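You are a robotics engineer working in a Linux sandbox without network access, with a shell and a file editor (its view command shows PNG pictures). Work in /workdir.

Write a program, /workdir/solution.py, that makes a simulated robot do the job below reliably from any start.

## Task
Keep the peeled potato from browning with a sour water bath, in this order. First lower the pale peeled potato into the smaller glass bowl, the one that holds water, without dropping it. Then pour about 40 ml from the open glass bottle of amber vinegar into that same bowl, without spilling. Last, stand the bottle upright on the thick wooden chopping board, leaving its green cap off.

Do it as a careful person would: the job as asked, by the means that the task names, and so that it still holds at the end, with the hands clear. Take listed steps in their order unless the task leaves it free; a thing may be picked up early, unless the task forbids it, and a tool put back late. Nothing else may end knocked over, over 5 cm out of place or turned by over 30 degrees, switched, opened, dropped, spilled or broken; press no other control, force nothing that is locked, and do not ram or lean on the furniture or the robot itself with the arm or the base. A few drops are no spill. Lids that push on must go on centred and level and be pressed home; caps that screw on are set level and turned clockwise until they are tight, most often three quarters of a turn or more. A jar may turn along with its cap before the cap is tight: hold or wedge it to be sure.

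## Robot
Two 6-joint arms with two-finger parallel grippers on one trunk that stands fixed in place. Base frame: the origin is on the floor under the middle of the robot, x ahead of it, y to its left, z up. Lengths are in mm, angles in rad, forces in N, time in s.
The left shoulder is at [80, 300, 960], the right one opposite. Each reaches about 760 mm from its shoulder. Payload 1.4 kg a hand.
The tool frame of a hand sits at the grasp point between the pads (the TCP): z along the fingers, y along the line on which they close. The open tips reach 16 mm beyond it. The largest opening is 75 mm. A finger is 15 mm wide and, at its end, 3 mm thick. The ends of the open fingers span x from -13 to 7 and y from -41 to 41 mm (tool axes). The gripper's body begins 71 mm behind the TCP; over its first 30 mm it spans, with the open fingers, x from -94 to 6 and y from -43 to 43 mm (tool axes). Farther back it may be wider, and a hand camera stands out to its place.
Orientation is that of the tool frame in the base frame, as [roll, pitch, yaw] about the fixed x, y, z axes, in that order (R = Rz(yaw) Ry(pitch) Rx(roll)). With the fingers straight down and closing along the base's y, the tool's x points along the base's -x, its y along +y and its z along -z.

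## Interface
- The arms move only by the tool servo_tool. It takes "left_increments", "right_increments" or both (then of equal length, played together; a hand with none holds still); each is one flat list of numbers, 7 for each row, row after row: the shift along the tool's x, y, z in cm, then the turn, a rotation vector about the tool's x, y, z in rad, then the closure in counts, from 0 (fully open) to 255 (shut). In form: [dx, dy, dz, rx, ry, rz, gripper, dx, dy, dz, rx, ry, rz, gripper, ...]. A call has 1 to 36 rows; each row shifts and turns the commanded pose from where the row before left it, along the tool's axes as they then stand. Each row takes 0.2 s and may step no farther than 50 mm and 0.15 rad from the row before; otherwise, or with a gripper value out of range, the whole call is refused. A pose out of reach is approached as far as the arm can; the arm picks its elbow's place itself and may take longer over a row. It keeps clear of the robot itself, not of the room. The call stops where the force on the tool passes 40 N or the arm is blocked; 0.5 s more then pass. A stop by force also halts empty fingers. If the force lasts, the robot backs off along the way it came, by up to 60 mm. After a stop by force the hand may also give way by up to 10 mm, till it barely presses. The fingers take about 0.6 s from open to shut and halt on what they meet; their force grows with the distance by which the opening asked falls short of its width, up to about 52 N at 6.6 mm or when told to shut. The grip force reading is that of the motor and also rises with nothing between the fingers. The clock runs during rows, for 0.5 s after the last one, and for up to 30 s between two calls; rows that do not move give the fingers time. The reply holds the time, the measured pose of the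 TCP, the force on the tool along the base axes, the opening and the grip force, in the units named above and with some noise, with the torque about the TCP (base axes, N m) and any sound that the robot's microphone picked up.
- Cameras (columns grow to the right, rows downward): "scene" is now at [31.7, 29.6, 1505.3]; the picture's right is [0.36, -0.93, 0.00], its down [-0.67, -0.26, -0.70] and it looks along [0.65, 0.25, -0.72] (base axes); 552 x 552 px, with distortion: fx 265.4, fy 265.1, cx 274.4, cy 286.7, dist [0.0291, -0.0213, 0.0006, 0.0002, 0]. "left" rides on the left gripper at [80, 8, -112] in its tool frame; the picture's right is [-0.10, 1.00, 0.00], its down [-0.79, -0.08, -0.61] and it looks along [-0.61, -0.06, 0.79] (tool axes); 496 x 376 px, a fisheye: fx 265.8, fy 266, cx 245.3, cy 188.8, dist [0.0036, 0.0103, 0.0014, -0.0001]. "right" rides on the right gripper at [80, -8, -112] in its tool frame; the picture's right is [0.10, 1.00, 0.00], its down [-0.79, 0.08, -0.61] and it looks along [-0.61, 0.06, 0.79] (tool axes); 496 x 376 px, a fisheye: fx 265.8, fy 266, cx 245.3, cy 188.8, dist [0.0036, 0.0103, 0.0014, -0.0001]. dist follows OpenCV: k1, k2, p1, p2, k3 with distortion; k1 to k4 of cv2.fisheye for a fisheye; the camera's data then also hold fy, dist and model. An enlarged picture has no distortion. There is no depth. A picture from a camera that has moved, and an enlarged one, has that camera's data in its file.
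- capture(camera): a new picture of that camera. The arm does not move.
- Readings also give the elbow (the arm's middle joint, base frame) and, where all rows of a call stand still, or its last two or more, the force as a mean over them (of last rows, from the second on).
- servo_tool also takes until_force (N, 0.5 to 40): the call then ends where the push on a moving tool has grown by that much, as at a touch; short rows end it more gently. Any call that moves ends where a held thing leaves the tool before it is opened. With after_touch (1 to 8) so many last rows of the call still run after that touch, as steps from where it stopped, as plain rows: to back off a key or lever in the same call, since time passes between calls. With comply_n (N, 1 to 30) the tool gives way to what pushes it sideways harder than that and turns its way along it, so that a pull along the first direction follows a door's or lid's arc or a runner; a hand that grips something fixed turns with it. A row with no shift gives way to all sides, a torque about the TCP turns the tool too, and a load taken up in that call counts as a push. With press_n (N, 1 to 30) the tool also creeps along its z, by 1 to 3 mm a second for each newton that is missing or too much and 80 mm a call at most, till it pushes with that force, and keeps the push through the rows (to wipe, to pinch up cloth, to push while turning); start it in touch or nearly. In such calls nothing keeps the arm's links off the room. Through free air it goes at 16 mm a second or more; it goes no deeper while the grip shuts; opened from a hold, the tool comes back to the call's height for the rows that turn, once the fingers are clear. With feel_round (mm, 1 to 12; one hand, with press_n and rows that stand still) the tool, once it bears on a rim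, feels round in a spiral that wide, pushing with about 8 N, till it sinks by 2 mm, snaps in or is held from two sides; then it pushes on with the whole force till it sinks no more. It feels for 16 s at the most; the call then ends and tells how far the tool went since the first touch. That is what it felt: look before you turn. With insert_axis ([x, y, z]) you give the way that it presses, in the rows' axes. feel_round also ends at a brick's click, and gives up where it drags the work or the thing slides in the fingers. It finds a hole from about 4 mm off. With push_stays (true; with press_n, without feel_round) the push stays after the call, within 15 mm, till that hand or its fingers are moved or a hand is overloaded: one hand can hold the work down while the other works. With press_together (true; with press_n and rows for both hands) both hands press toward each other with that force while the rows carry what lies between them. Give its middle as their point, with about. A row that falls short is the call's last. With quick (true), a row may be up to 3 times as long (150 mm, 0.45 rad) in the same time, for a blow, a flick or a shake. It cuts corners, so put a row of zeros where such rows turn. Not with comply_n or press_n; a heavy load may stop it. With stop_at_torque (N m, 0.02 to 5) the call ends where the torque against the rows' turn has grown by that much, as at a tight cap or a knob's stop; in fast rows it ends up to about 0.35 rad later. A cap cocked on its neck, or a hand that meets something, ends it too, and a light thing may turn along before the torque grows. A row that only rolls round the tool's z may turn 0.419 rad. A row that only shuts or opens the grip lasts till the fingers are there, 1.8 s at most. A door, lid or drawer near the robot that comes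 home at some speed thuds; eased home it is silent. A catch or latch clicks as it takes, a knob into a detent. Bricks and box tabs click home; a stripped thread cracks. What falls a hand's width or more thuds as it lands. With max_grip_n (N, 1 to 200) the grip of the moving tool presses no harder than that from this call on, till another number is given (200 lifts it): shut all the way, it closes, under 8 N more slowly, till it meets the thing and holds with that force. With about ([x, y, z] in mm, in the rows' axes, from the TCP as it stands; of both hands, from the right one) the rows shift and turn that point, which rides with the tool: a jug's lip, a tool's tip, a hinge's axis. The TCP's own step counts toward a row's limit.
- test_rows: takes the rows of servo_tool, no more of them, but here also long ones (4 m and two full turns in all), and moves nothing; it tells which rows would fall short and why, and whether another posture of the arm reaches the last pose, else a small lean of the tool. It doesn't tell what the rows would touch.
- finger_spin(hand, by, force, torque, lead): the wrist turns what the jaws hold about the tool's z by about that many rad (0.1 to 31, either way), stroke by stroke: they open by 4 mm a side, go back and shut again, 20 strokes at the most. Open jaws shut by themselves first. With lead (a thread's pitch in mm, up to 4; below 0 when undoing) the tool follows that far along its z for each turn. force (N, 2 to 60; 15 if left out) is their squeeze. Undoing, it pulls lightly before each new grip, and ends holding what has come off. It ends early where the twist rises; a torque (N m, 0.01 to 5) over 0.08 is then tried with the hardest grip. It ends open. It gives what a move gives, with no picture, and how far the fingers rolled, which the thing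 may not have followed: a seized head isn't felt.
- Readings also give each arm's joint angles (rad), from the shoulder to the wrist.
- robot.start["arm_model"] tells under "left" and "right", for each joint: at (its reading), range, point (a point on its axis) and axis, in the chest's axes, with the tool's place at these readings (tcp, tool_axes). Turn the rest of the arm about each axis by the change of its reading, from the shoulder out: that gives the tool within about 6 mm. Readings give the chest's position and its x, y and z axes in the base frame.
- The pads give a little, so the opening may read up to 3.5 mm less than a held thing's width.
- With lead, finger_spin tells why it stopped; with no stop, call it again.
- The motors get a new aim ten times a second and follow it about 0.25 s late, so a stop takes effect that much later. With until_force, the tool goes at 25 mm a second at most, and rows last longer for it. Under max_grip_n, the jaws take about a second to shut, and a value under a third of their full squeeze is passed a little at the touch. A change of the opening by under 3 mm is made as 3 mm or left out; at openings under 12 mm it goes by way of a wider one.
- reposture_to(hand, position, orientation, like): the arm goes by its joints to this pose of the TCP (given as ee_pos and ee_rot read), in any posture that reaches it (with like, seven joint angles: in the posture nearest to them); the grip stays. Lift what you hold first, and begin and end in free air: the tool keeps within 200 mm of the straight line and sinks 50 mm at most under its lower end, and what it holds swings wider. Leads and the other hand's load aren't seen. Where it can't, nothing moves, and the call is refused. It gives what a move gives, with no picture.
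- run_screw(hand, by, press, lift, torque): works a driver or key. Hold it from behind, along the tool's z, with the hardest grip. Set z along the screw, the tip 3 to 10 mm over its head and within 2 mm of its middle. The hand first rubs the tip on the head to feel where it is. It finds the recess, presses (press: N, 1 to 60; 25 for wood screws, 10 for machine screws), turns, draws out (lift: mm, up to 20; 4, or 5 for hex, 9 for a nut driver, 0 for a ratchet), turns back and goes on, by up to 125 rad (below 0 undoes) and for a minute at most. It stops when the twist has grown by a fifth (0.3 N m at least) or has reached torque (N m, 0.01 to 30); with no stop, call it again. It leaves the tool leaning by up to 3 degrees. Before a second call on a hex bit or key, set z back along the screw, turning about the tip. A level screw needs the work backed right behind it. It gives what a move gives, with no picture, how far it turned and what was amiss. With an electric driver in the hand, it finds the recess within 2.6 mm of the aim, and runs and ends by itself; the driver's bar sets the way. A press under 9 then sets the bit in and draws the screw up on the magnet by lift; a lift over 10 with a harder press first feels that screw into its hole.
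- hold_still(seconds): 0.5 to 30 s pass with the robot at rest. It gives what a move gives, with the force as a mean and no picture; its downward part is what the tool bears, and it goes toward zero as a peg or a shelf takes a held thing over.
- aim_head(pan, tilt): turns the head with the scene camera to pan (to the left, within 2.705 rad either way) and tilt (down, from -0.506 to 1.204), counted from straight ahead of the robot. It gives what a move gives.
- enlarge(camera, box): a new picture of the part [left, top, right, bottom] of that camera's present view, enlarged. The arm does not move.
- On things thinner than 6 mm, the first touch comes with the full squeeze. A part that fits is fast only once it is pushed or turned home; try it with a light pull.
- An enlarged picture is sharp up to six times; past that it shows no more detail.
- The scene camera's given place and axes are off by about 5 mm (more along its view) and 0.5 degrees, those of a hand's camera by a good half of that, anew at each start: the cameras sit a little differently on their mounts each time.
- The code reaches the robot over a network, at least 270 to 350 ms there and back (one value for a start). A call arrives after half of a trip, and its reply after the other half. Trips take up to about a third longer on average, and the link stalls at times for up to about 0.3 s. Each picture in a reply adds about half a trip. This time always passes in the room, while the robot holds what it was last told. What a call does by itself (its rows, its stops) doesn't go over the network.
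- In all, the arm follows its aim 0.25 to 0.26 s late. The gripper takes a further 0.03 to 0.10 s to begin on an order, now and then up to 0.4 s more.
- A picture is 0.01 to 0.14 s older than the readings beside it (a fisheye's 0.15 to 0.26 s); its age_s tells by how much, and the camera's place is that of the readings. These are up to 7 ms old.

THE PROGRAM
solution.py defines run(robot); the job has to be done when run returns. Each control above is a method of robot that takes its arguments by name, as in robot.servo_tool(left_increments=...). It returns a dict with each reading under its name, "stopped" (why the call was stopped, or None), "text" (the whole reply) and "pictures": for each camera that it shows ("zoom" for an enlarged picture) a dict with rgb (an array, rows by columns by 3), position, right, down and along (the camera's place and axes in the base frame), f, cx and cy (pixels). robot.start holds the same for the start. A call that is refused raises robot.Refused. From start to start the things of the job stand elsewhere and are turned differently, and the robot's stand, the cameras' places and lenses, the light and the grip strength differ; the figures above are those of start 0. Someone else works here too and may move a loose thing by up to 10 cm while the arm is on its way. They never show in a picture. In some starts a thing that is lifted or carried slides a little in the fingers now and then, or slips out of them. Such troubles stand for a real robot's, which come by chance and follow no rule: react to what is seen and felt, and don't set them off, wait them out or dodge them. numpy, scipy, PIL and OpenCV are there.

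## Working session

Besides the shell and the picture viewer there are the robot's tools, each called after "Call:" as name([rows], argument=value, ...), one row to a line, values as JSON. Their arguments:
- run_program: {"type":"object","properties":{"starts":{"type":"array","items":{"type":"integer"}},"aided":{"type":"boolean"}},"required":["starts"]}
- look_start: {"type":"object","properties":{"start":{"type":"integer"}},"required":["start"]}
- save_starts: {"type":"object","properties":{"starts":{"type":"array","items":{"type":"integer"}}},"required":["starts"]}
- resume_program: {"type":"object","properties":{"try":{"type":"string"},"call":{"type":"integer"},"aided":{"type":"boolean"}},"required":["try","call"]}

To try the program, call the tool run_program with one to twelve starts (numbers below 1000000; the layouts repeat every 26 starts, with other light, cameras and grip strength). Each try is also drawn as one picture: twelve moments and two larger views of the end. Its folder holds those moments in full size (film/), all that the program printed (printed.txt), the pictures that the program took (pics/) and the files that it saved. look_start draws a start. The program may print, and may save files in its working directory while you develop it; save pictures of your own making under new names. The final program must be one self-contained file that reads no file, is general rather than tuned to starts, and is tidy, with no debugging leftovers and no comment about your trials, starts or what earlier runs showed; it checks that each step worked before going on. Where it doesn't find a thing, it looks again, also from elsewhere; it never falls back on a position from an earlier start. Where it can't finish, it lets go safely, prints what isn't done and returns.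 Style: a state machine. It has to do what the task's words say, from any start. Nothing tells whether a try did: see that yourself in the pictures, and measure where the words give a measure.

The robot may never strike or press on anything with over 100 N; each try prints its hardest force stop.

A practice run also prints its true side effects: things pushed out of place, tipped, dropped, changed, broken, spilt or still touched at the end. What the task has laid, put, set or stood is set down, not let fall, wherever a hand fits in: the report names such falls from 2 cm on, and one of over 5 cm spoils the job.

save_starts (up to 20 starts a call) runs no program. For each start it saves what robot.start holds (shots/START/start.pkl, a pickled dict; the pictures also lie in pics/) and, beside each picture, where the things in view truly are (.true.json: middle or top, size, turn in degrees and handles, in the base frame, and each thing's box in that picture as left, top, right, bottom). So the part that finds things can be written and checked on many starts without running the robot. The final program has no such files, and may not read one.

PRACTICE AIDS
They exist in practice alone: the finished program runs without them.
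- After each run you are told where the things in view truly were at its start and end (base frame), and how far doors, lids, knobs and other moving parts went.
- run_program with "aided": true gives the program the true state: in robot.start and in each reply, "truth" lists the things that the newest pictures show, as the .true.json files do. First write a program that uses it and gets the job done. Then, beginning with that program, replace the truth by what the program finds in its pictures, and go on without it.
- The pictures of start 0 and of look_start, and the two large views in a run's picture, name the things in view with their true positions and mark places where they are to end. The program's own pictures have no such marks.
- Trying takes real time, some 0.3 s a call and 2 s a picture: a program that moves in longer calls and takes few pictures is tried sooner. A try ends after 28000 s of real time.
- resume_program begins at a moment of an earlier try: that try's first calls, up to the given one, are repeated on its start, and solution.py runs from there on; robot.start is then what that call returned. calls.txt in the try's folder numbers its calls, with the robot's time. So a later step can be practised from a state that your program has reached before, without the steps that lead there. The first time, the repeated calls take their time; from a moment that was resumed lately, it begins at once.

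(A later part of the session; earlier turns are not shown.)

```bash
cd /workdir && ls && cat build.sh && wc -l src/*.py && cat src/a_base.py src/dev.py src/c_things.py
```

```text
build.sh
dbg
dv.py
kin.py
layouts.pkl
mont.py
pics
runs
shots
solution.py
src
start0
t1.py
t10.py
t11.py
t12.py
t13.py
t14.py
t15.py
t16.py
t17.py
t18.py
t19.py
t2.py
t20.py
t21.py
t22.py
t23.py
t24.py
t3.py
t4.py
t5.py
t6.py
t7.py
t8.py
t9.py
tab.py
#!/bin/bash
cd /workdir; cat src/a_base.py src/dev.py src/[b-h]_*.py src/y_job.py "$@" > solution.py; python3 -m pyflakes solution.py 2>/dev/null | head; python3 -c "import ast;ast.parse(open('solution.py').read())"; wc -l solution.py
  253 src/a_base.py
  171 src/c_things.py
  284 src/d_vision.py
    7 src/dev.py
  105 src/e_register.py
  277 src/f_plan.py
  219 src/g_arm.py
   30 src/x1.py
   11 src/x2.py
   14 src/x3.py
  344 src/y_job.py
   33 src/z_x3.py
   38 src/z_x4.py
   38 src/z_x5.py
 1824 total
import copy
import math

import cv2
import numpy as np
from scipy import ndimage
from scipy.optimize import brentq, least_squares
from scipy.spatial.distance import cdist
from scipy.spatial.transform import Rotation

UP = np.array([0.0, 0.0, 1.0])
FINGERS_DOWN = np.diag([-1.0, 1.0, -1.0])
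OPEN, SHUT = 0, 255
rad, deg = np.radians, np.degrees


# ---------------------------------------------------------------- geometry

def norm(v):
    return float(np.linalg.norm(v))


def unit(v):
    v = np.asarray(v, float)
    return v / np.linalg.norm(v, axis=-1, keepdims=True)


def dot(a, b):
    return (a * b).sum(-1)


def over(value, allowed):
    return np.maximum(value - allowed, 0.0)


def turn(vector):
    return Rotation.from_rotvec(np.asarray(vector, float)).as_matrix()


def turn_vector(R):
    return Rotation.from_matrix(R).as_rotvec()


def heading(azimuth):
    return np.stack([np.cos(azimuth), np.sin(azimuth), 0.0 * azimuth], -1)


def hand_axes(azimuth, lean, roll=0.0):
    """Tool axes with the fingers leaning from straight down toward an azimuth."""
    angles = np.stack(np.broadcast_arrays(azimuth, -np.asarray(lean), -np.asarray(roll)), -1)
    return Rotation.from_euler("ZYZ", angles).as_matrix() @ FINGERS_DOWN


def euler_axes(yaw, pitch, tilt):
    """Tool axes turned from fingers-down: closing line tilted, then pitched about it, then yawed."""
    return Rotation.from_euler("ZYX", np.stack([yaw, pitch, tilt], -1)).as_matrix() @ FINGERS_DOWN


def inverse(p, R):
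    return -R.T @ p, R.T


def between(a, b, step=25.0, step_turn=0.1):
    """Poses on the straight way from pose a (left out) to pose b."""
    w = turn_vector(a[1].T @ b[1])
    n = max(1, math.ceil(norm(b[0] - a[0]) / step), math.ceil(norm(w) / step_turn))
    return [(a[0] + (b[0] - a[0]) * k / n, a[1] @ turn(w * k / n)) for k in range(1, n + 1)]


def through(poses, step=25.0, step_turn=0.1):
    """Poses on the straight ways through a list of poses, the first left out."""
    return [p for a, b in zip(poses, poses[1:]) for p in between(a, b, step, step_turn)]


def stacked(poses):
    return np.array([p for p, _ in poses]), np.array([R for _, R in poses])


class View:
    """A picture with its camera's lens and place."""

    def __init__(self, picture):
        self.rgb = picture["rgb"]
        self.height, self.width = self.rgb.shape[:2]
        self.origin = np.array(picture["position"], float)
        axes = np.column_stack([picture["right"], picture["down"], picture["along"]])
        self.axes = Rotation.from_matrix(axes).as_matrix()
        self.focal = np.array([picture["f"], picture.get("fy", picture["f"])], float)
        self.centre = np.array([picture["cx"], picture["cy"]], float)
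        self.dist = np.array(picture.get("dist", np.zeros(5)), float)
        self.fisheye = picture.get("model") == "fisheye"

    def moved(self, p, R):
        view = copy.copy(self)
        view.origin, view.axes = p + R @ self.origin, R @ self.axes
        return view

    def nudged(self, shift, spin):
        """The same picture, with its camera shifted and turned in place."""
        return self.moved(self.origin + shift - turn(spin) @ self.origin, turn(spin))

    def box(self, points, margin):
        """The part of the picture, of the picture's own shape, that holds the points."""
        pixels, size = self.project(points).reshape(-1, 2), np.array([self.width, self.height])
        half = size / 2 * np.clip(((np.ptp(pixels, axis=0) + 2 * margin) / size).max(), 1 / 6, 1.0)
        middle = np.clip((pixels.min(0) + pixels.max(0)) / 2, half, size - half)
        return [int(round(v)) for v in (*(middle - half), *(middle + half))]

    def project(self, points):
        c = (np.asarray(points, float) - self.origin) @ self.axes
        k = self.dist
        if self.fisheye:
            r = np.maximum(np.hypot(c[..., 0], c[..., 1]), 1e-9)
            t = np.arctan2(r, c[..., 2])
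            t2 = np.minimum(t * t, 2.5)
            xy = c[..., :2] * (t * (1 + t2 * (k[0] + t2 * (k[1] + t2 * (k[2] + t2 * k[3])))) / r)[..., None]
        else:
            depth = np.maximum(c[..., 2], 1e-3)
            x, y = c[..., 0] / depth, c[..., 1] / depth
            r2 = np.minimum(x * x + y * y, 2.5)
            g = 1 + r2 * (k[0] + r2 * (k[1] + r2 * k[4]))
            xy = np.stack([x * g + 2 * k[2] * x * y + k[3] * (r2 + 2 * x * x),
                           y * g + k[2] * (r2 + 2 * y * y) + 2 * k[3] * x * y], -1)
        return xy * self.focal + self.centre

    def rays(self, pixels):
        pixels = np.asarray(pixels, float)
        xy = ((pixels - self.centre) / self.focal).reshape(-1, 1, 2)
        undistort = cv2.fisheye.undistortPoints if self.fisheye else cv2.undistortPoints
        xy = undistort(xy, np.eye(3), self.dist).reshape(pixels.shape)
        return unit(np.concatenate([xy, np.ones(xy.shape[:-1] + (1,))], -1)) @ self.axes.T

    def on_level(self, pixels, z):
        d = self.rays(pixels)
        return self.origin + d * ((z - self.origin[2]) / d[..., 2])[..., None]

    def shows(self, pixels, margin=0):
        return ((pixels >= margin) & (pixels <= np.array([self.width, self.height]) - 1 - margin)).all(-1)


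def sample(image, pixels):
    """The image's values at any array of pixel places."""
    flat = np.asarray(pixels, np.float32).reshape(-1, 2)
    count = len(flat)
    grid = np.resize(flat, (-(-count // 1024), 1024, 2))
    values = cv2.remap(image, grid, None, cv2.INTER_LINEAR, borderMode=cv2.BORDER_REPLICATE)
    return values.reshape((-1,) + image.shape[2:])[:count].reshape(pixels.shape[:-1] + image.shape[2:])


# ---------------------------------------------------------------- arms

class Kinematics:
    """One arm in closed form: a turning base, three parallel joints, a side swing and a roll."""

    def __init__(self, model, chest):
        used = [i for i, axis in enumerate(model["axis"]) if norm(axis) > 0.5]
        axis = unit(np.array(model["axis"])[used])
        point = np.array(model["point"])[used] + chest
        R = Rotation.from_matrix(np.array(model["tool_axes"]).T).as_matrix()
        wrist = point[5] + axis[5] * ((point[4] - point[5]) @ axis[5])
        self.wrist_in_tool = R.T @ (wrist - np.array(model["tcp"]) - chest)
        normal = axis[1]
        out = np.cross(normal, UP)
        links = np.array([point[2] - point[1], point[3] - point[2], wrist - point[3]])
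        self.base = np.append(point[0][:2], point[1][2])
        self.offset = (point[1] - point[0]) @ out
        self.lengths = np.linalg.norm(links, axis=1)
        slopes = np.arctan2(links @ out, links[:, 2]) % (2 * np.pi)
        slopes[0] = math.atan2(links[0] @ out, links[0][2])
        signs = np.sign([axis[0][2], 1, 1, 1, np.cross(axis[4], R[:, 2]) @ normal, axis[5] @ R[:, 2]])
        travel = (np.array(model["range"])[used].T - np.array(model["at"])[used]) * signs
        self.low, self.high = np.sort(self._angles(math.atan2(out[1], out[0]), slopes, normal, R) + travel, axis=0)
        self.high[2] = min(self.high[2], np.pi)
        self.low[2] = max(self.low[2], 0.25)

    @staticmethod
    def _angles(azimuth, slopes, normal, R):
        swing = np.arcsin(np.clip(dot(R[..., 2], normal), -1, 1))
        roll = np.arctan2(dot(R[..., 0], normal), dot(R[..., 1], normal))
        return np.stack([azimuth, slopes[0], slopes[1] - slopes[0], slopes[2] - slopes[1], swing, roll], -1)

    def angles(self, p, R):
        """Joint angles for tool poses. Out of reach, the elbow's angle turns negative."""
        upper, fore, last = self.lengths
        wrist = p + R @ self.wrist_in_tool - self.base
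        azimuth = np.arctan2(wrist[..., 1], wrist[..., 0])
        out = heading(azimuth)
        last_slope = np.arctan2(dot(R[..., 2], out), R[..., 2, 2]) % (2 * np.pi)
        ahead = dot(wrist, out) - self.offset - last * np.sin(last_slope)
        above = wrist[..., 2] - last * np.cos(last_slope)
        cosine = (ahead ** 2 + above ** 2 - upper ** 2 - fore ** 2) / (2 * upper * fore)
        bend = np.arccos(np.clip(cosine, -1, 1)) - np.maximum(cosine - 1, 0)
        slope = np.arctan2(ahead, above) - np.arctan2(fore * np.sin(bend), upper + fore * np.cos(bend))
        return self._angles(azimuth, (slope, slope + bend, last_slope), np.cross(UP, out), R)

    def chain(self, angles):
        """For joint angles: a point on each joint's axis, these axes, and the tool's pose."""
        out = heading(angles[..., 0])
        normal = np.cross(UP, out)
        slopes = np.cumsum(angles[..., 1:4], -1)[..., None]
        links = out[..., None, :] * np.sin(slopes) + UP * np.cos(slopes)
        points = [self.base + 0 * out, self.base + self.offset * out]
        for k in range(3):
            points.append(points[-1] + self.lengths[k] * links[..., k, :])
        last, swing, roll = links[..., 2, :], angles[..., 4:5], angles[..., 5:6]
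        z, y = last * np.cos(swing) + normal * np.sin(swing), normal * np.cos(swing) - last * np.sin(swing)
        x = np.cross(y, z)
        R = np.stack([x * np.cos(roll) + y * np.sin(roll), y * np.cos(roll) - x * np.sin(roll), z], -1)
        axes = [UP + 0 * out, normal, normal, normal, np.cross(last, normal), z]
        return np.stack(points + points[-1:], -2), np.stack(axes, -2), (points[-1] - R @ self.wrist_in_tool, R)

    def twists(self, p, R):
        """How each joint, and a shift of the whole arm, moves (upper rows) and turns (lower rows) the tool."""
        points, axes, _ = self.chain(self.angles(p, R))
        return np.block([[np.cross(axes, p - points).T, np.eye(3)], [axes.T, np.zeros((3, 3))]])


class Offsets:
    """Kalman estimate of how far an arm truly is from its readings: an offset at each joint and at its foot."""

    def __init__(self, kinematics):
        self.kinematics = kinematics
        self.values = np.zeros(9)
        self.covariance = np.diag([0.03] * 6 + [8.0] * 3) ** 2
        self.joints = None

    def true_pose(self, p, R):
        error = self.kinematics.twists(p, R) @ self.values
        return p + error[:3], turn(error[3:]) @ R

    def read_pose(self, p, R):
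        read = (p, R)
        for _ in range(3):
            error = self.kinematics.twists(*read) @ self.values
            read = (p - error[:3], turn(-error[3:]) @ R)
        return read

    def room(self, angles):
        """How far true joint angles stay from the joints' ends."""
        read = angles - self.values[:6]
        return np.minimum(read - self.kinematics.low, self.kinematics.high - read).min(-1)

    def learn(self, read, point, shift, spin, information):
        """Take in that a point riding with the hand truly lies shifted, and the hand turned, by so much more."""
        joints = self.kinematics.angles(*read)
        if self.joints is not None:
            drift = min(norm(joints - self.joints), 1.5) + 0.05
            self.covariance = self.covariance + drift * np.diag([0.006] * 6 + [2.0] * 3) ** 2
        self.joints = joints
        twists = self.kinematics.twists(*read)
        twists[:3] += np.cross(twists[3:].T, point - self.true_pose(*read)[0]).T
        self.covariance = np.linalg.inv(np.linalg.inv(self.covariance) + twists.T @ information @ twists)
        self.values = self.values + self.covariance @ twists.T @ information @ np.append(shift, spin)
import pickle  # DEV
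np.set_printoptions(precision=1, suppress=True, linewidth=220)  # DEV
def log(*a):  # DEV
    with open('log.txt', 'a') as f: print(*[round(float(x), 3) if isinstance(x, (float, np.floating)) else x for x in a], file=f)  # DEV
def keep(name, data):  # DEV
    keep.n = getattr(keep, 'n', 0) + 1  # DEV
    with open('k%03d_%s.pkl' % (keep.n, name), 'wb') as f: pickle.dump(data, f)  # DEV


# ---------------------------------------------------------------- the things, in mm

TABLE_TOP, BOARD_TOP = 921.0, 960.0
BOARD_HALF = np.array([214.5, 220.0])
BOWL_RADIUS, BOWL_HEIGHT, BOWL_FOOT_RADIUS, BOWL_FLOOR = 97.5, 86.0, 84.0, 5.0
POTATO_HALF = np.array([54.0, 27.0, 23.5])
BOTTLE_RADIUS, BOTTLE_HEIGHT, BOTTLE_WALL, BOTTLE_FLOOR = 33.0, 233.0, 3.0, 6.0
BOTTLE_PROFILE = np.array([[0, 29.0], [2, 31.4], [6, 32.8], [126, 32.9], [133, 32.5], [142, 30.6], [162, 24.0],
                           [182, 16.6], [192, 13.7], [200, 12.7], [233, 12.9]])
RING_HEIGHT, RING_RADIUS, LABEL_TOP = 215.0, 15.2, 122.5


def bottle_radius(z):
    return np.interp(z, *BOTTLE_PROFILE.T)


def liquid_volume(level, tilt):
    """The ml in a tilted bottle whose liquid's surface cuts the axis at that height."""
    z = np.arange(BOTTLE_FLOOR + 0.25, BOTTLE_HEIGHT, 0.5)
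    radius = bottle_radius(z) - BOTTLE_WALL
    cut = np.clip((z - level) / (radius * math.tan(tilt)), -1.0, 1.0)
    return float((radius ** 2 * (np.arccos(cut) - cut * np.sqrt(1 - cut ** 2))).sum() * 0.5 / 1000.0)


def circle(centre, radius, count=24):
    angles = np.linspace(0, 2 * np.pi, count, endpoint=False)
    return np.asarray(centre)[..., None, :] + radius * np.stack([np.cos(angles), np.sin(angles), 0 * angles], -1)


class Board:
    def __init__(self, x, y, yaw):
        self.centre, self.axes = np.array([x, y, BOARD_TOP]), turn(UP * yaw)

    def outside(self, points):
        """How far points lie outside the board's outline; negative inside."""
        over = np.abs(((points - self.centre) @ self.axes)[..., :2]) - BOARD_HALF
        return np.linalg.norm(np.maximum(over, 0), axis=-1) + np.minimum(over.max(-1), 0)

    def put(self, points):
        """The places under the points, on the board or on the table."""
        level = np.where(self.outside(points) < 0, BOARD_TOP, TABLE_TOP)
        return np.concatenate([points[..., :2], level[..., None]], -1)

    def distance(self, points):
        side, above = self.outside(points), points[..., 2] - BOARD_TOP
        return np.hypot(np.maximum(side, 0), np.maximum(above, 0)) + np.minimum(np.maximum(side, above), 0)


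class Bowl:
    def __init__(self, foot):
        self.foot = np.asarray(foot, float)
        self.rim = self.foot + BOWL_HEIGHT * UP

    def hull(self):
        return np.vstack([circle(self.foot, BOWL_FOOT_RADIUS), circle(self.rim, BOWL_RADIUS)])

    def distance(self, points):
        """Distance from the glass wall."""
        d = points - self.foot
        z = np.clip(d[..., 2], 0, BOWL_HEIGHT)
        wall = BOWL_FOOT_RADIUS + (BOWL_RADIUS - BOWL_FOOT_RADIUS) * z / BOWL_HEIGHT - 3.0
        return np.hypot(np.hypot(d[..., 0], d[..., 1]) - wall, d[..., 2] - z) - 3.0


class Potato:
    WEIGHT, WIDTHS = 1.4, (40.0, 68.0)  # N, and the openings that a good grasp can read

    def __init__(self, centre, axes):
        self.centre, self.axes = np.asarray(centre, float), axes
        self.yaw = math.atan2(axes[1, 0], axes[0, 0])

    def moved(self, p, R):
        return Potato(p + R @ self.centre, R @ self.axes)

    def balls(self):
        return np.array([[*(self.centre + s * self.axes[:, 0]), 28.0] for s in (-27.0, 0.0, 27.0)])

    def hull(self):
        shell = [circle(UP * math.sin(t), math.cos(t), 16) for t in (-1.2, -0.6, 0.0, 0.6, 1.2)]
        return self.centre + (np.vstack(shell) * POTATO_HALF) @ self.axes.T

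    def distance(self, points):
        d = (points - self.centre) @ self.axes
        d[..., 0] = np.maximum(np.abs(d[..., 0]) - (POTATO_HALF[0] - POTATO_HALF[1]), 0)
        return np.linalg.norm(d, axis=-1) - POTATO_HALF[1]


class Bottle:
    WEIGHT, WIDTHS = 6.7, (57.0, 68.0)

    def __init__(self, foot, axis=UP):
        self.foot, self.axis = np.asarray(foot, float), unit(axis)
        self.centre, self.tilt = self.at(85.0), math.acos(np.clip(self.axis[2], -1.0, 1.0))

    def at(self, height):
        return self.foot + height * self.axis

    def moved(self, p, R):
        return Bottle(p + R @ self.foot, R @ self.axis)

    def balls(self):
        rim = self.hull()[:12:2]
        body = [[*self.at(z), bottle_radius(z) + 2.0] for z in (35.0, 60.0, 85.0, 110.0, 130.0, 155.0, 175.0, 195.0, 220.0)]
        return np.vstack([np.column_stack([rim, np.zeros(len(rim))]), body])

    def hull(self):
        axes = Rotation.align_vectors(self.axis, UP)[0].as_matrix()
        return self.foot + np.vstack([circle(z * UP, r + 2.0, 12) for z, r in BOTTLE_PROFILE[[0, 2, 4, -1]]]) @ axes.T

    def distance(self, points):
        d = points - self.foot
        along = d @ self.axis
        z = np.clip(along, 0, BOTTLE_HEIGHT)
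        side = np.linalg.norm(d - along[..., None] * self.axis, axis=-1) - bottle_radius(z)
        return np.where(along == z, side, np.hypot(np.maximum(side, 0), along - z))


class Dose:
    """The account of the vinegar, with a model of its flow: what a tilted bottle cannot keep drains as over a weir."""

    WANTED, ENOUGH = 39.5, 36.0  # ml
    RATE, USUAL_TIME, LEAST_TIME = 0.0137, 4.0, 1.5

    def __init__(self):
        self.poured, self.volume, self.last_sip = 0.0, None, None
        self.tilt_error, self.flowed = 0.0, False

    def done(self):
        return self.poured >= self.ENOUGH

    @classmethod
    def drained(cls, volume, tilt, seconds):
        mouth = BOTTLE_PROFILE[-1, 1] - BOTTLE_WALL
        excess = max(volume - liquid_volume(BOTTLE_HEIGHT - mouth * math.tan(tilt), tilt), 0.0)
        return excess * (1.0 - (1.0 + cls.RATE * math.sqrt(excess) * seconds) ** -2)

    def ideal_tilt(self, amount, seconds):
        """The tilt at which that amount runs out in that time."""
        steepest = rad(89.9)
        amount = min(amount, 0.99 * self.drained(self.volume, steepest, seconds))
        return brentq(lambda tilt: self.drained(self.volume, tilt, seconds) - amount, rad(20.0), steepest)

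    def next_amount(self):
        """A small sip till the flow has been seen; then most of what is missing, and at last all of it."""
        missing = self.WANTED - self.poured
        return min(missing, max(0.7 * missing, 14.0) if self.flowed else 9.0)

    def next_tilt(self):
        return self.ideal_tilt(self.next_amount(), self.USUAL_TIME) - self.tilt_error

    def time_for(self, tilt):
        """How long the next sip has to last at the tilt that the bottle has come to."""
        times = np.arange(self.LEAST_TIME, 8.0, 0.1)
        tilt = min(tilt + self.tilt_error, rad(89.9))
        return times[np.argmin([abs(self.drained(self.volume, tilt, t) - self.next_amount()) - 0.01 * t for t in times])]

    def plausible(self, volume):
        return self.last_sip is None or -6.0 < self.volume - volume < 80.0

    def note(self, volume):
        """Take in a measured volume, and learn from the sip before it."""
        if self.last_sip is not None:
            (tilt, seconds), amount = self.last_sip, self.volume - volume
            self.poured += amount
            if amount > 2.5:
                self.tilt_error, self.flowed = self.ideal_tilt(amount, seconds) - tilt, True
            else:
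                self.tilt_error -= rad(0.4 if self.flowed else 1.2)
        self.volume, self.last_sip = volume, None
```

```bash
cd /workdir && cat src/f_plan.py
```

```text
# ---------------------------------------------------------------- planning

class Scene:
    """What is known of the table."""

    def __init__(self):
        self.board = self.bowl = self.potato = self.bottle = None
        self.overview = self.open_wood = None

    def things(self):
        return [thing for thing in (self.bowl, self.potato, self.bottle) if thing]

    def distance(self, points, but=None):
        """Distance to the table, to the things on it, and to its ends, where the other kitchenware stands."""
        ahead, left = np.moveaxis(((points - self.board.centre) @ self.board.axes)[..., :2], -1, 0)
        table = np.maximum(points[..., 2] - TABLE_TOP, -BOARD_HALF[0] - 40.0 - ahead)
        between_ends = np.minimum(BOARD_HALF[1] + 40.0 - left, points[..., 1] + 460.0)
        ends = np.maximum.reduce([between_ends, points[..., 2] - TABLE_TOP - 160.0, 330.0 - points[..., 0]])
        others = [thing.distance(points) for thing in self.things() + [self.board] if thing is not but]
        return np.minimum.reduce([table, ends] + others)


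def hand_balls(opening):
    """Balls (x, y, z, radius; tool axes) that hold the fingers, the gripper's body and the camera."""
    h = opening / 2
    side = np.array([[4, h + 1, 14, 4], [-5, h + 1, 14, 4], [0, h + 5, -15, 9], [-26, h + 5, -15, 10], [-42, h + 7, -36, 15],
                     [-4, h + 11, -58, 18], [-40, h + 11, -58, 18], [-75, h + 11, -60, 18],
                     [-4, 31, -84, 21], [-44, 31, -84, 21], [-84, 31, -84, 21], [83, 6, -122, 24]], float)
    middle = [[-44, 0, -115, 38], [-44, 0, -150, 38], [10, 0, -122, 16], [45, 0, -122, 16]]
    return np.vstack([side, side * [1, -1, 1, 1], middle])


class Planner:
    """Searches poses and routes for one arm that keep within its joints' travel and clear of the scene."""

    UNFIT = 100.0

    def __init__(self, offsets, scene):
        self.offsets, self.kinematics, self.scene = offsets, offsets.kinematics, scene
        self.reserved = []  # balls (middles, radii) that the other arm takes up

    def angles(self, p, R):
        return self.kinematics.angles(p - self.offsets.values[6:], R)

    def body(self, angles, balls):
        """Middles and radii of balls that hold the forearm and wrist, with those that ride on the hand."""
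        joints, axes, (p, R) = self.kinematics.chain(angles)
        elbow, knuckle, wrist = (joints[..., k, :] for k in (2, 3, 4))
        arm = np.stack([elbow, (3 * elbow + knuckle) / 4, (elbow + knuckle) / 2, (elbow + 3 * knuckle) / 4,
                        knuckle, wrist, wrist + 65.0 * axes[..., 4, :]], -2)
        points = np.concatenate([p[..., None, :] + balls[:, :3] @ np.swapaxes(R, -1, -2), arm], -2)
        return points + self.offsets.values[6:], np.append(balls[:, 3], [50.0, 45.0, 45.0, 45.0, 52.0, 45.0, 45.0])

    def clearance(self, angles, balls, but=None):
        """The least gap between the arm and the scene or the robot's trunk."""
        points, radii = self.body(angles, balls)
        trunk = np.hypot(over(points[..., 0], 100.0), over(np.abs(points[..., 1]), 170.0))[..., :len(balls)]
        gaps = [self.scene.distance(points, but) - radii, trunk - balls[:, 3]]
        for middles, sizes in self.reserved:
            apart = cdist(points.reshape(-1, 3), middles) - sizes
            gaps.append(apart.min(-1).reshape(points.shape[:-1]) - radii)
        return np.concatenate(gaps, -1).min(-1)

    def strain(self, poses, balls, but=None, gap=12.0):
        """Cost of batches of poses: it grows near the joints' ends and under the wanted gap."""
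        angles = np.stack([self.angles(*pose) for pose in poses])
        room, clear = self.offsets.room(angles).min(0), self.clearance(angles, balls, but).min(0)
        return (3.0 * (over(0.2, room) / 0.16) ** 2 + 3.0 * (over(gap, clear) / gap) ** 2
                + self.UNFIT * ((room < 0.04) | (clear < 0.0)))

    def search(self, cost, bounds):
        """The parameters within bounds that cost least, and that cost; None where nothing fits."""
        low, high = np.array(bounds, float).T
        trials = np.random.default_rng(0).uniform(low, high, (2000, len(low)))
        found = [climb(lambda t: -cost(np.clip(t, low, high)), start, (high - low) / 10, 8, 60)
                 for start in trials[np.argsort(cost(trials))[:3]]]
        best, score = max(found, key=lambda f: f[1])
        log('plan', np.round(np.clip(best, low, high), 2).tolist(), -score)  # DEV
        return (np.clip(best, low, high), -score) if -score < self.UNFIT / 2 else None

    def route(self, start, goal, balls, but=None, upright=None):
        """Poses from start to goal by the joints, bending round what is in the way; None if there is no way."""
        a, b = self.angles(*start), self.angles(*goal)
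        t = np.linspace(0, 1, 25)[:, None]
        bumps = np.hstack([4 * t * (1 - t) ** 3 * 2.37, 4 * t ** 3 * (1 - t) * 2.37])
        ends = np.stack([a, b])
        wanted = np.interp(t[:, 0], [0, 0.3, 0.7, 1], np.insert(np.minimum(self.clearance(ends, balls, but), 25.0), 1, [25, 25]))
        least_room = min(0.04, self.offsets.room(ends).min())

        def paths(bends):
            return a + (b - a) * t + bumps @ bends.reshape(-1, 2, 6)

        def cost(bends):
            path = paths(bends)
            clear = self.clearance(path, balls, but)
            total = (over(wanted, clear) ** 2).mean(-1) / 10.0 + 4.0 * (bends ** 2).sum(-1)
            total += self.UNFIT * (clear < np.minimum(wanted - 2.0, 4.0)).any(-1)
            total += 2000.0 * over(least_room, self.offsets.room(path)).max(-1)
            if upright is not None:
                standing = (self.kinematics.chain(path)[2][1] @ upright)[..., 2]
                total += 500.0 * over(standing[:, [0, -1]].min() - 0.1, standing).max(-1)
            return total

        bends = np.zeros(12)
        for spread in (0.12, 0.25, 0.5):
            if cost(bends[None])[0] > (0.3 if spread < 0.2 else 20.0):
                bends = climb(lambda trials: -cost(trials), bends, np.full(12, spread), 8, 60)[0]
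        log('route', cost(bends[None])[0], np.abs(bends).max())  # DEV
        if cost(bends[None])[0] >= self.UNFIT:
            return None
        p, R = self.kinematics.chain(paths(bends)[0])[2]
        return list(zip(p[1:-1] + self.offsets.values[6:], R[1:-1])) + [goal]

    def leaned(self, p, R, more):
        """Batches of poses with the fingers leaning more outward, as a wrist needs it higher up."""
        return p, turn(more[..., None] * unit(np.cross(p - self.kinematics.base, UP))) @ R

    def board_view(self, camera):
        """A pose well clear of everything, from which the hand camera looks steeply on open wood."""
        scene = self.scene
        wood = level_grid(scene.board.centre, 180.0, 60.0).reshape(-1, 3)
        wood = wood[scene.bowl.distance(wood + 40.0 * UP) > 15.0]

        def view(trials):
            return trials[..., :3], hand_axes(*trials.T[3:])

        def cost(trials):
            p, R = view(trials)
            pixels = camera.project((wood - p[:, None]) @ R)
            steep = -unit(wood - (p + R @ camera.origin)[:, None])[..., 2]
            seen = (steep * camera.shows(pixels, 20) * (pixels[..., 1] < 230)).mean(-1)
            return self.strain([(p, R)], hand_balls(75.0) + [0, 0, 0, 35.0], gap=20.0) - 10.0 * seen + trials[:, 5] ** 2

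        found = self.search(cost, [(280, 450), (-200, 400), (1040, 1160), (-1.2, 1.2), (0.1, 1.0), (-1.2, 1.2)])
        return found and view(found[0])

    def potato_grasp(self):
        """Poses for a grasp across the potato's long axis: short of it, on it, and lifted."""
        potato = self.scene.potato

        def poses(trials):
            side, skew, pitch, tilt, short, more = trials.T
            R = euler_axes(potato.yaw + np.pi * (side > 0) + skew, pitch, tilt)
            p = potato.centre - short[..., None] * R[..., 2]
            return [self.leaned(p - 60.0 * R[..., 2] + 15.0 * UP, R, more / 2), (p, R), self.leaned(p + (BOWL_HEIGHT + 20.0) * UP, R, more)]

        def cost(trials):
            before, grasp, lifted = poses(trials)
            return (self.strain([grasp], hand_balls(75.0), potato, 5.0) + self.strain([before, lifted], hand_balls(75.0), potato)
                    + ((trials[:, 1:] / [0.15, 0.7, 0.3, 8.0, 0.3]) ** 2).sum(-1))

        found = self.search(cost, [(-1, 1), (-0.45, 0.45), (-1.2, 1.2), (-0.6, 0.6), (-3, 9), (0, 0.6)])
        return found and poses(found[0])

    def potato_release(self, held, opening):
        """Poses that lay the held potato (given in tool axes) into the bowl: above it, and on its floor."""
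        def poses(trials):
            R = euler_axes(*trials.T[:3])
            height = BOWL_FLOOR + np.linalg.norm((R @ held.axes)[..., 2, :] * POTATO_HALF, axis=-1)
            p = self.scene.bowl.foot + np.stack([trials[..., 3], trials[..., 4], height], -1) - R @ held.centre
            return [self.leaned(p + (BOWL_HEIGHT + 20.0) * UP, R, trials[..., 5]), (p, R)]

        def cost(trials):
            above, lying = poses(trials)
            slope = (lying[1] @ held.axes)[:, 2, 0]
            midway = self.leaned(lying[0] + 40.0 * UP, lying[1], 0.4 * trials[:, 5])
            return (self.strain([above, midway, lying], hand_balls(opening), self.scene.potato)
                    + (slope / 0.25) ** 2 + ((trials[:, 3:] / [14.0, 14.0, 0.3]) ** 2).sum(-1))

        found = self.search(cost, [(-np.pi, np.pi), (-1.1, 1.1), (-0.8, 0.8), (-16, 16), (-16, 16), (0, 0.5)])
        return found and poses(found[0])

    def bottle_grasp(self):
        """The hand's axes, and the height on the bottle, for a grasp on its body from the side."""
        bottle = self.scene.bottle
        way = bottle.foot - self.kinematics.base

        def grasp(trials):
            return hand_axes(math.atan2(way[1], way[0]) + trials[..., 0], trials[..., 1]), trials[..., 2]

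        def cost(trials):
            poses = [beside(bottle, *grasp(trials), back, up) for back, up in ((0, 0), (60, 0), (140, 35), (35, 60), (110, 150))]
            usual = (((trials - [0.0, rad(67.0), 90.0]) / [0.5, 0.06, 6.0]) ** 2).sum(-1)
            return self.strain(poses, hand_balls(75.0), bottle, 20.0) + usual

        found = self.search(cost, [(-1.2, 1.2), (rad(60.0), rad(76.0)), (86.0, 112.0)])
        return grasp(found[0]) if found and found[1] < 6.0 else None

    def pour(self, held, tilts):
        """A way to tip the held bottle over the bowl from its left: a function from the tilt to the hand's pose."""
        level = upright_axes(held)
        pivot = held.at(100.0)

        def pose(trials, tilt):
            azimuth, aside, inset, height = trials.T
            way = heading(azimuth - np.pi / 2 + aside)
            place = self.scene.bowl.rim + height[..., None] * UP - way * (inset[..., None] + BOTTLE_HEIGHT - 100.0)
            R = turn(tilt * np.cross(UP, way)) @ turn(azimuth[..., None] * UP) @ level
            return place - R @ pivot, R

        def cost(trials):
            balls = np.vstack([hand_balls(2 * BOTTLE_RADIUS), held.balls()])
            return (self.strain([pose(trials, tilt) for tilt in tilts], balls, gap=15.0)
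                    + (((trials - [0.0, 0.0, 15.0, 30.0]) / [0.4, 0.25, 10.0, 40.0]) ** 2).sum(-1))

        found = self.search(cost, [(-1.0, 0.8), (-0.6, 0.6), (0, 35), (30, 130)])
        return found and (lambda tilt: pose(found[0], tilt))

    def bottle_show(self, held, tilt, azimuth):
        """A pose beside the bowl that leans the held bottle forward, so that its liquid shows above the label."""
        level = upright_axes(held)

        def pose(trials):
            way = heading(trials[..., 3] + trials[..., 4])
            R = turn(tilt * np.cross(UP, way)) @ turn(trials[..., 3:4] * UP) @ level
            return self.scene.bowl.rim + trials[..., :3] - R @ held.at(130.0), R

        def cost(trials):
            return (self.strain([pose(trials)], np.vstack([hand_balls(2 * BOTTLE_RADIUS), held.balls()]), gap=35.0)
                    + (((trials - [-30.0, 130.0, 90.0, azimuth, 0.0]) / [100.0, 60.0, 50.0, 0.12, 0.15]) ** 2).sum(-1))

        found = self.search(cost, [(-170, 100), (0, 200), (50, 160), (-0.9, 0.5), (-0.8, 0.8)])
        return found and pose(found[0])

    def watch(self, camera, bottle, holder):
        """A pose from which the hand camera has a level side view of the leaning bottle, past the hand that holds it."""
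        middle = bottle.at(120.0)
        side = unit(np.cross(bottle.axis, UP))
        closing = holder[1][:, 1] * np.sign(holder[1][:, 1] @ side)

        def pose(trials):
            R = hand_axes(*trials.T[3:])
            return middle + trials[..., :3] - R @ camera.origin, R

        def cost(trials):
            p, R = pose(trials)
            pixel = camera.project(((middle - p)[:, None] @ R)[:, 0])
            distance, sight = np.linalg.norm(trials[:, :3], axis=-1), unit(-trials[:, :3])
            return (self.strain([(p, R)], hand_balls(75.0), gap=45.0) + (((pixel - [245.0, 95.0]) / [40.0, 12.0]) ** 2).sum(-1)
                    + ((distance - 350.0) / 50.0) ** 2 + ((sight[:, 2] - 0.04) / 0.02) ** 2
                    + (np.linalg.norm(sight + unit(side + closing), axis=-1) / 0.15) ** 2)

        found = self.search(cost, [(-200, 100), (-460, -250), (-40, 10), (0.3, 2.0), (0.7, 1.8), (-1.2, 1.2)])
        return found and pose(found[0])

    def bottle_stand(self, held, unfit):
        """Poses that stand the held bottle and draw back from it; unfit gives the cost of places for its foot."""
        level, board = upright_axes(held), self.scene.board

        def poses(trials):
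            foot = board.put(board.centre + trials * [1, 1, 0])
            way = foot - self.kinematics.base
            azimuth = np.arctan2(way[..., 1], way[..., 0]) + trials[..., 2]
            R = turn(azimuth[..., None] * UP) @ level
            return [(foot - R @ held.foot - back * heading(azimuth) + up * UP, R) for back, up in ((0, 0), (65, 12), (105, 45))]

        def cost(trials):
            p, R = poses(trials)[0]
            carried = self.strain([(p + 50.0 * UP, R)], np.vstack([hand_balls(2 * BOTTLE_RADIUS), held.balls()]), gap=40.0)
            return (carried + self.strain(poses(trials), hand_balls(75.0), gap=20.0) + unfit(p + R @ held.foot)
                    + (trials[:, 2] / 0.5) ** 2)

        found = self.search(cost, [(-170, 220), (-480, 220), (-1.2, 1.2)])
        return found and poses(found[0])


def beside(bottle, R, height, back=0.0, up=0.0):
    """The pose that grasps a standing bottle at that height, drawn back level and raised."""
    return bottle.foot + np.multiply.outer(height + up, UP) + 5.0 * R[..., 2] - back * unit(R[..., 2] * [1, 1, 0]), R


def upright_axes(held):
    """The hand's axes with the held bottle upright and the fingers toward the base's x."""
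    left = unit(np.cross(held.axis, UP))
    return np.array([np.cross(left, held.axis), left, held.axis])
```

```bash
cd /workdir && cat src/g_arm.py
```

```text
# ---------------------------------------------------------------- the robot

class Setback(Exception):
    """A step did not work as planned."""


def required(plan, what):
    if plan is None:
        raise Setback(f"no {what} was found")
    return plan


class Arm:
    """One arm: where it truly is, moves given as poses in the base frame, and its camera."""

    ROW_TIME, MOST_ROWS = 0.2, 36
    STIFFNESS = np.array([80.0, 80.0, 80.0, 10.0, 10.0, 10.0])  # N m / rad
    FRICTION = np.array([0.003, 0.010, 0.004, 0.004, 0.003, 0.006])  # rad by which a joint trails its command

    def __init__(self, robot, side, scene):
        self.robot, self.side, self.scene = robot, side, scene
        self.outward = 1.0 if side == "left" else -1.0
        self.kinematics = Kinematics(robot.start["arm_model"][side], np.array(robot.start["chest position"]))
        self.offsets = Offsets(self.kinematics)
        self.planner = Planner(self.offsets, scene)
        self.grip, self.held, self.weight, self.mount = OPEN, None, 0.0, None
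        self.rest = (np.array([265.0, 480.0 * self.outward, 1060.0]), hand_axes(0.6 * self.outward, 0.3))
        self.way_out, self.taken_at = [], None
        self.read(robot.start)
        self.restart()
        self.camera = View(robot.start["pictures"][side]).moved(*inverse(*self.reading))

    def read(self, reply):
        self.reading = (np.array(reply[self.side + "_ee_pos"], float),
                        Rotation.from_euler("xyz", reply[self.side + "_ee_rot"]).as_matrix())
        self.opening = reply[self.side + "_gripper_width"]
        self.stopped, self.clock = reply["stopped"], reply["time_s"]
        self.reply = reply  # DEV

    @property
    def pose(self):
        return self.offsets.true_pose(*self.reading)

    def balls(self):
        return np.vstack([hand_balls(self.opening)] + ([self.held.balls()] if self.held else []))

    def hides(self, view):
        """Mask of the pixels of another camera's picture that this arm may cover."""
        mask = np.zeros((view.height, view.width), np.uint8)
        for point, radius in zip(*self.planner.body(self.planner.angles(*self.pose), self.balls())):
            depth = (point - view.origin) @ view.axes[:, 2]
            if depth > 100.0:
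                cv2.circle(mask, np.clip(view.project(point), -5000, 5000).astype(int).tolist(),
                           int((radius + 8.0) * view.focal[0] / depth), 1, -1)
        return mask > 0

    def lost_hold(self):
        return self.held is not None and self.opening < 20.0

    def restart(self):
        """Count the next rows from where the arm is read to be."""
        if self.lost_hold():
            self.held, self.weight = None, 0.0
        self.target, self.course, self.trim = self.kinematics.angles(*self.reading), np.zeros(6), np.zeros(6)
        self.command = self.needed_command()

    @property
    def aim(self):
        return self.offsets.true_pose(*self.kinematics.chain(self.target)[2])

    def needed_command(self):
        """The pose to command so that the soft joints come to rest at their targets, under the load they bear."""
        points, axes, (p, R) = self.kinematics.chain(self.target)
        load = p + R @ self.held.centre if self.held else p
        sag = dot(axes, np.cross(load - points, -self.weight * UP)) / 1000.0 / self.STIFFNESS
        angles = self.target - sag + self.course * self.FRICTION + self.trim
        return self.kinematics.chain(np.clip(angles, self.kinematics.low, self.kinematics.high))[2]

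    def play(self, poses, weight=None, **options):
        """A row for each pose, while the borne weight (N) changes evenly to the one given."""
        commands = [self.command]
        weights = np.linspace(self.weight, self.weight if weight is None else weight, len(poses) + 1)[1:]
        for pose, self.weight in zip(poses, weights):
            angles = self.kinematics.angles(*self.offsets.read_pose(*pose))
            self.target, self.course = angles, np.clip(self.course + (angles - self.target) / 0.008, -1.0, 1.0)
            commands += between(commands[-1], self.needed_command(), 45.0, 0.14)
        self.command = commands[-1]
        rows = [[*(R0.T @ (p1 - p0) / 10.0), *turn_vector(R0.T @ R1), self.grip]
                for (p0, R0), (p1, R1) in zip(commands, commands[1:])]
        for first in range(0, len(rows), self.MOST_ROWS):
            flat = [float(v) for row in rows[first:first + self.MOST_ROWS] for v in row]
            self.read(self.robot.servo_tool(**{self.side + "_increments": flat}, **options))
            if self.stopped or self.lost_hold():
                log(self.reply['text'][:700], self.stopped)  # DEV
                raise Setback(f"the {self.side} arm {'lost its hold' if self.lost_hold() else 'was stopped'}")
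        log('  move', self.side[0], len(rows), self.pose[0], 'err', self.pose[0] - poses[-1][0], deg(turn_vector(self.pose[1] @ poses[-1][1].T)), 'w', self.opening, 't', self.reply['time_s'], *[l for l in self.reply['text'].split('\n') if 'sound' in l or 'hear' in l])  # DEV
        with open('joints.txt', 'a') as f: print(self.outward, len(rows), self.weight, *self.target, *self.kinematics.angles(*self.reading), *self.kinematics.angles(*self.command), *self.course, *self.trim, file=f)  # DEV

    def glide(self, waypoints, speed=160.0, spin=0.55, **options):
        """Through the waypoints at the given pace (mm/s, rad/s), easing in and out."""
        dense = [self.aim] + through([self.aim] + list(waypoints), 4.0, 0.02)
        p, R = stacked(dense)
        turns = turn_vector(R[:-1].transpose(0, 2, 1) @ R[1:])
        steps = np.maximum(np.linalg.norm(np.diff(p, axis=0), axis=1) / speed, np.linalg.norm(turns, axis=1) / spin)
        clock = np.append(0.0, np.cumsum(steps + 1e-9))
        count = math.ceil(clock[-1] / self.ROW_TIME)
        count += 2 if count > 1 else 0
        pace = np.minimum(np.minimum(np.arange(1, count + 1), np.arange(count, 0, -1)), 3)
        places = np.interp(np.cumsum(pace) / pace.sum() * clock[-1], clock, np.arange(len(dense)))
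        poses = []
        for place in places:
            k = min(int(place), len(dense) - 2)
            poses.append((p[k] + (p[k + 1] - p[k]) * (place - k), R[k] @ turn(turns[k] * (place - k))))
        self.play(poses, **options)

    def miss(self):
        """How far the hand is from its aim: in mm, and a turn as the way it makes at a hand's length."""
        (p, R), (aim, axes) = self.pose, self.aim
        return max(norm(p - aim), 120.0 * norm(turn_vector(R.T @ axes)))

    def go(self, waypoints, within=3.0, **pace):
        """Glide, then trim the command until the last pose is read as reached."""
        self.glide(waypoints, **pace)
        for _ in range(4):
            if self.miss() <= within:
                break
            self.trim += 0.6 * (self.target - self.kinematics.angles(*self.reading))
            self.play([waypoints[-1]] * 2)
        if self.miss() > within + 15.0:
            raise Setback(f"the {self.side} arm fell short")

    def travel(self, goal, within=4.0, **pace):
        """Go by a route that keeps clear of the scene, and keeps a held bottle upright."""
        upright = self.held.axis if isinstance(self.held, Bottle) else None
        route = self.planner.route(self.aim, goal, self.balls(), upright=upright)
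        self.go(required(route, f"free way for the {self.side} arm"), within, **pace)

    def set_grip(self, closure, rows=5, **options):
        self.grip = closure
        self.play([self.aim] * rows, **options)

    def take(self, thing, force):
        """Close on a thing that lies between the fingers, check its width, and take up its weight."""
        self.set_grip(SHUT, 7, max_grip_n=force)
        log('grip', self.opening, self.reply[self.side + '_finger_force'])  # DEV
        if not thing.WIDTHS[0] < self.opening < thing.WIDTHS[1]:
            raise Setback(f"the {self.side} hand missed its grasp")
        self.held, self.taken_at, self.way_out = thing.moved(*inverse(*self.pose)), self.pose, []
        self.play([self.aim] * 8, thing.WEIGHT)

    def set_down(self, pose, way_out, closure=OPEN):
        """Lower what is held from just above a pose till it is borne, and let go. Gives it as it then stands."""
        p, R = pose
        self.way_out = way_out
        self.glide([(p - 3.0 * UP, R)], speed=25.0)
        self.play([self.aim] * 12, -2.0)
        rise = self.pose[0][2] - p[2]
        log('borne at', rise)  # DEV
        if not -22.0 < rise < 45.0:
            raise Setback(f"the {self.side} hand found no footing for its load")
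        self.play([(p + rise * UP, R)] * 4, 0.0)
        thing, self.held = self.held.moved(*self.pose), None
        self.set_grip(closure)
        return thing

    def withdraw(self):
        """Leave a tight place the way that was noted for it, and go to rest beside the table."""
        if self.way_out:
            self.glide(self.way_out, speed=70.0)
        self.way_out, self.grip = [], OPEN
        if norm(self.aim[0] - self.rest[0]) > 50.0:
            self.travel(self.rest, 20.0)

    def look(self, at=None):
        """The hand camera's picture, truly placed; enlarged round the points that are given."""
        if at is None:
            view = View(self.robot.capture(camera=self.side)["pictures"][self.side])
            R = view.axes @ self.camera.axes.T
            self.reading = (view.origin - R @ self.camera.origin, R)
        else:
            box = self.camera.nudged(self.mount, np.zeros(3)).moved(*self.pose).box(at, 16)
            view = View(self.robot.enlarge(camera=self.side, box=box)["pictures"]["zoom"])
        view = view.moved(*inverse(*self.reading))
        if self.mount is None:
            self.mount = mount_shift(view)
        view = view.nudged(self.mount, np.zeros(3)).moved(*self.pose)
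        keep(self.side, dict(view=vars(view), pose=self.pose, reading=self.reading, held=self.held and vars(self.held)))  # DEV
        return view

    def locate(self):
        """Look, and learn from the board's grain where the hand truly is. Gives the picture, and whether that worked."""
        view = self.look()
        error = locate_camera(view, self.scene)
        if error:
            in_hand = view.moved(*inverse(*self.pose))
            self.offsets.learn(self.reading, view.origin, *error)
            view = in_hand.moved(*self.pose)
        return view, error is not None


class Head:
    """The head camera."""

    def __init__(self, robot):
        self.robot, self.aimed, self.view = robot, None, None

    def aim(self, pan, tilt):
        if self.aimed != (pan, tilt):
            self.robot.aim_head(pan=pan, tilt=tilt)
            self.aimed = (pan, tilt)
        self.view = View(self.robot.capture(camera="scene")["pictures"]["scene"])
        keep('head', dict(view=vars(self.view)))  # DEV

    def zoom(self, points):
        view = View(self.robot.enlarge(camera="scene", box=self.view.box(points, 4))["pictures"]["zoom"])
        keep('zoom', dict(view=vars(view)))  # DEV
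        return view
```

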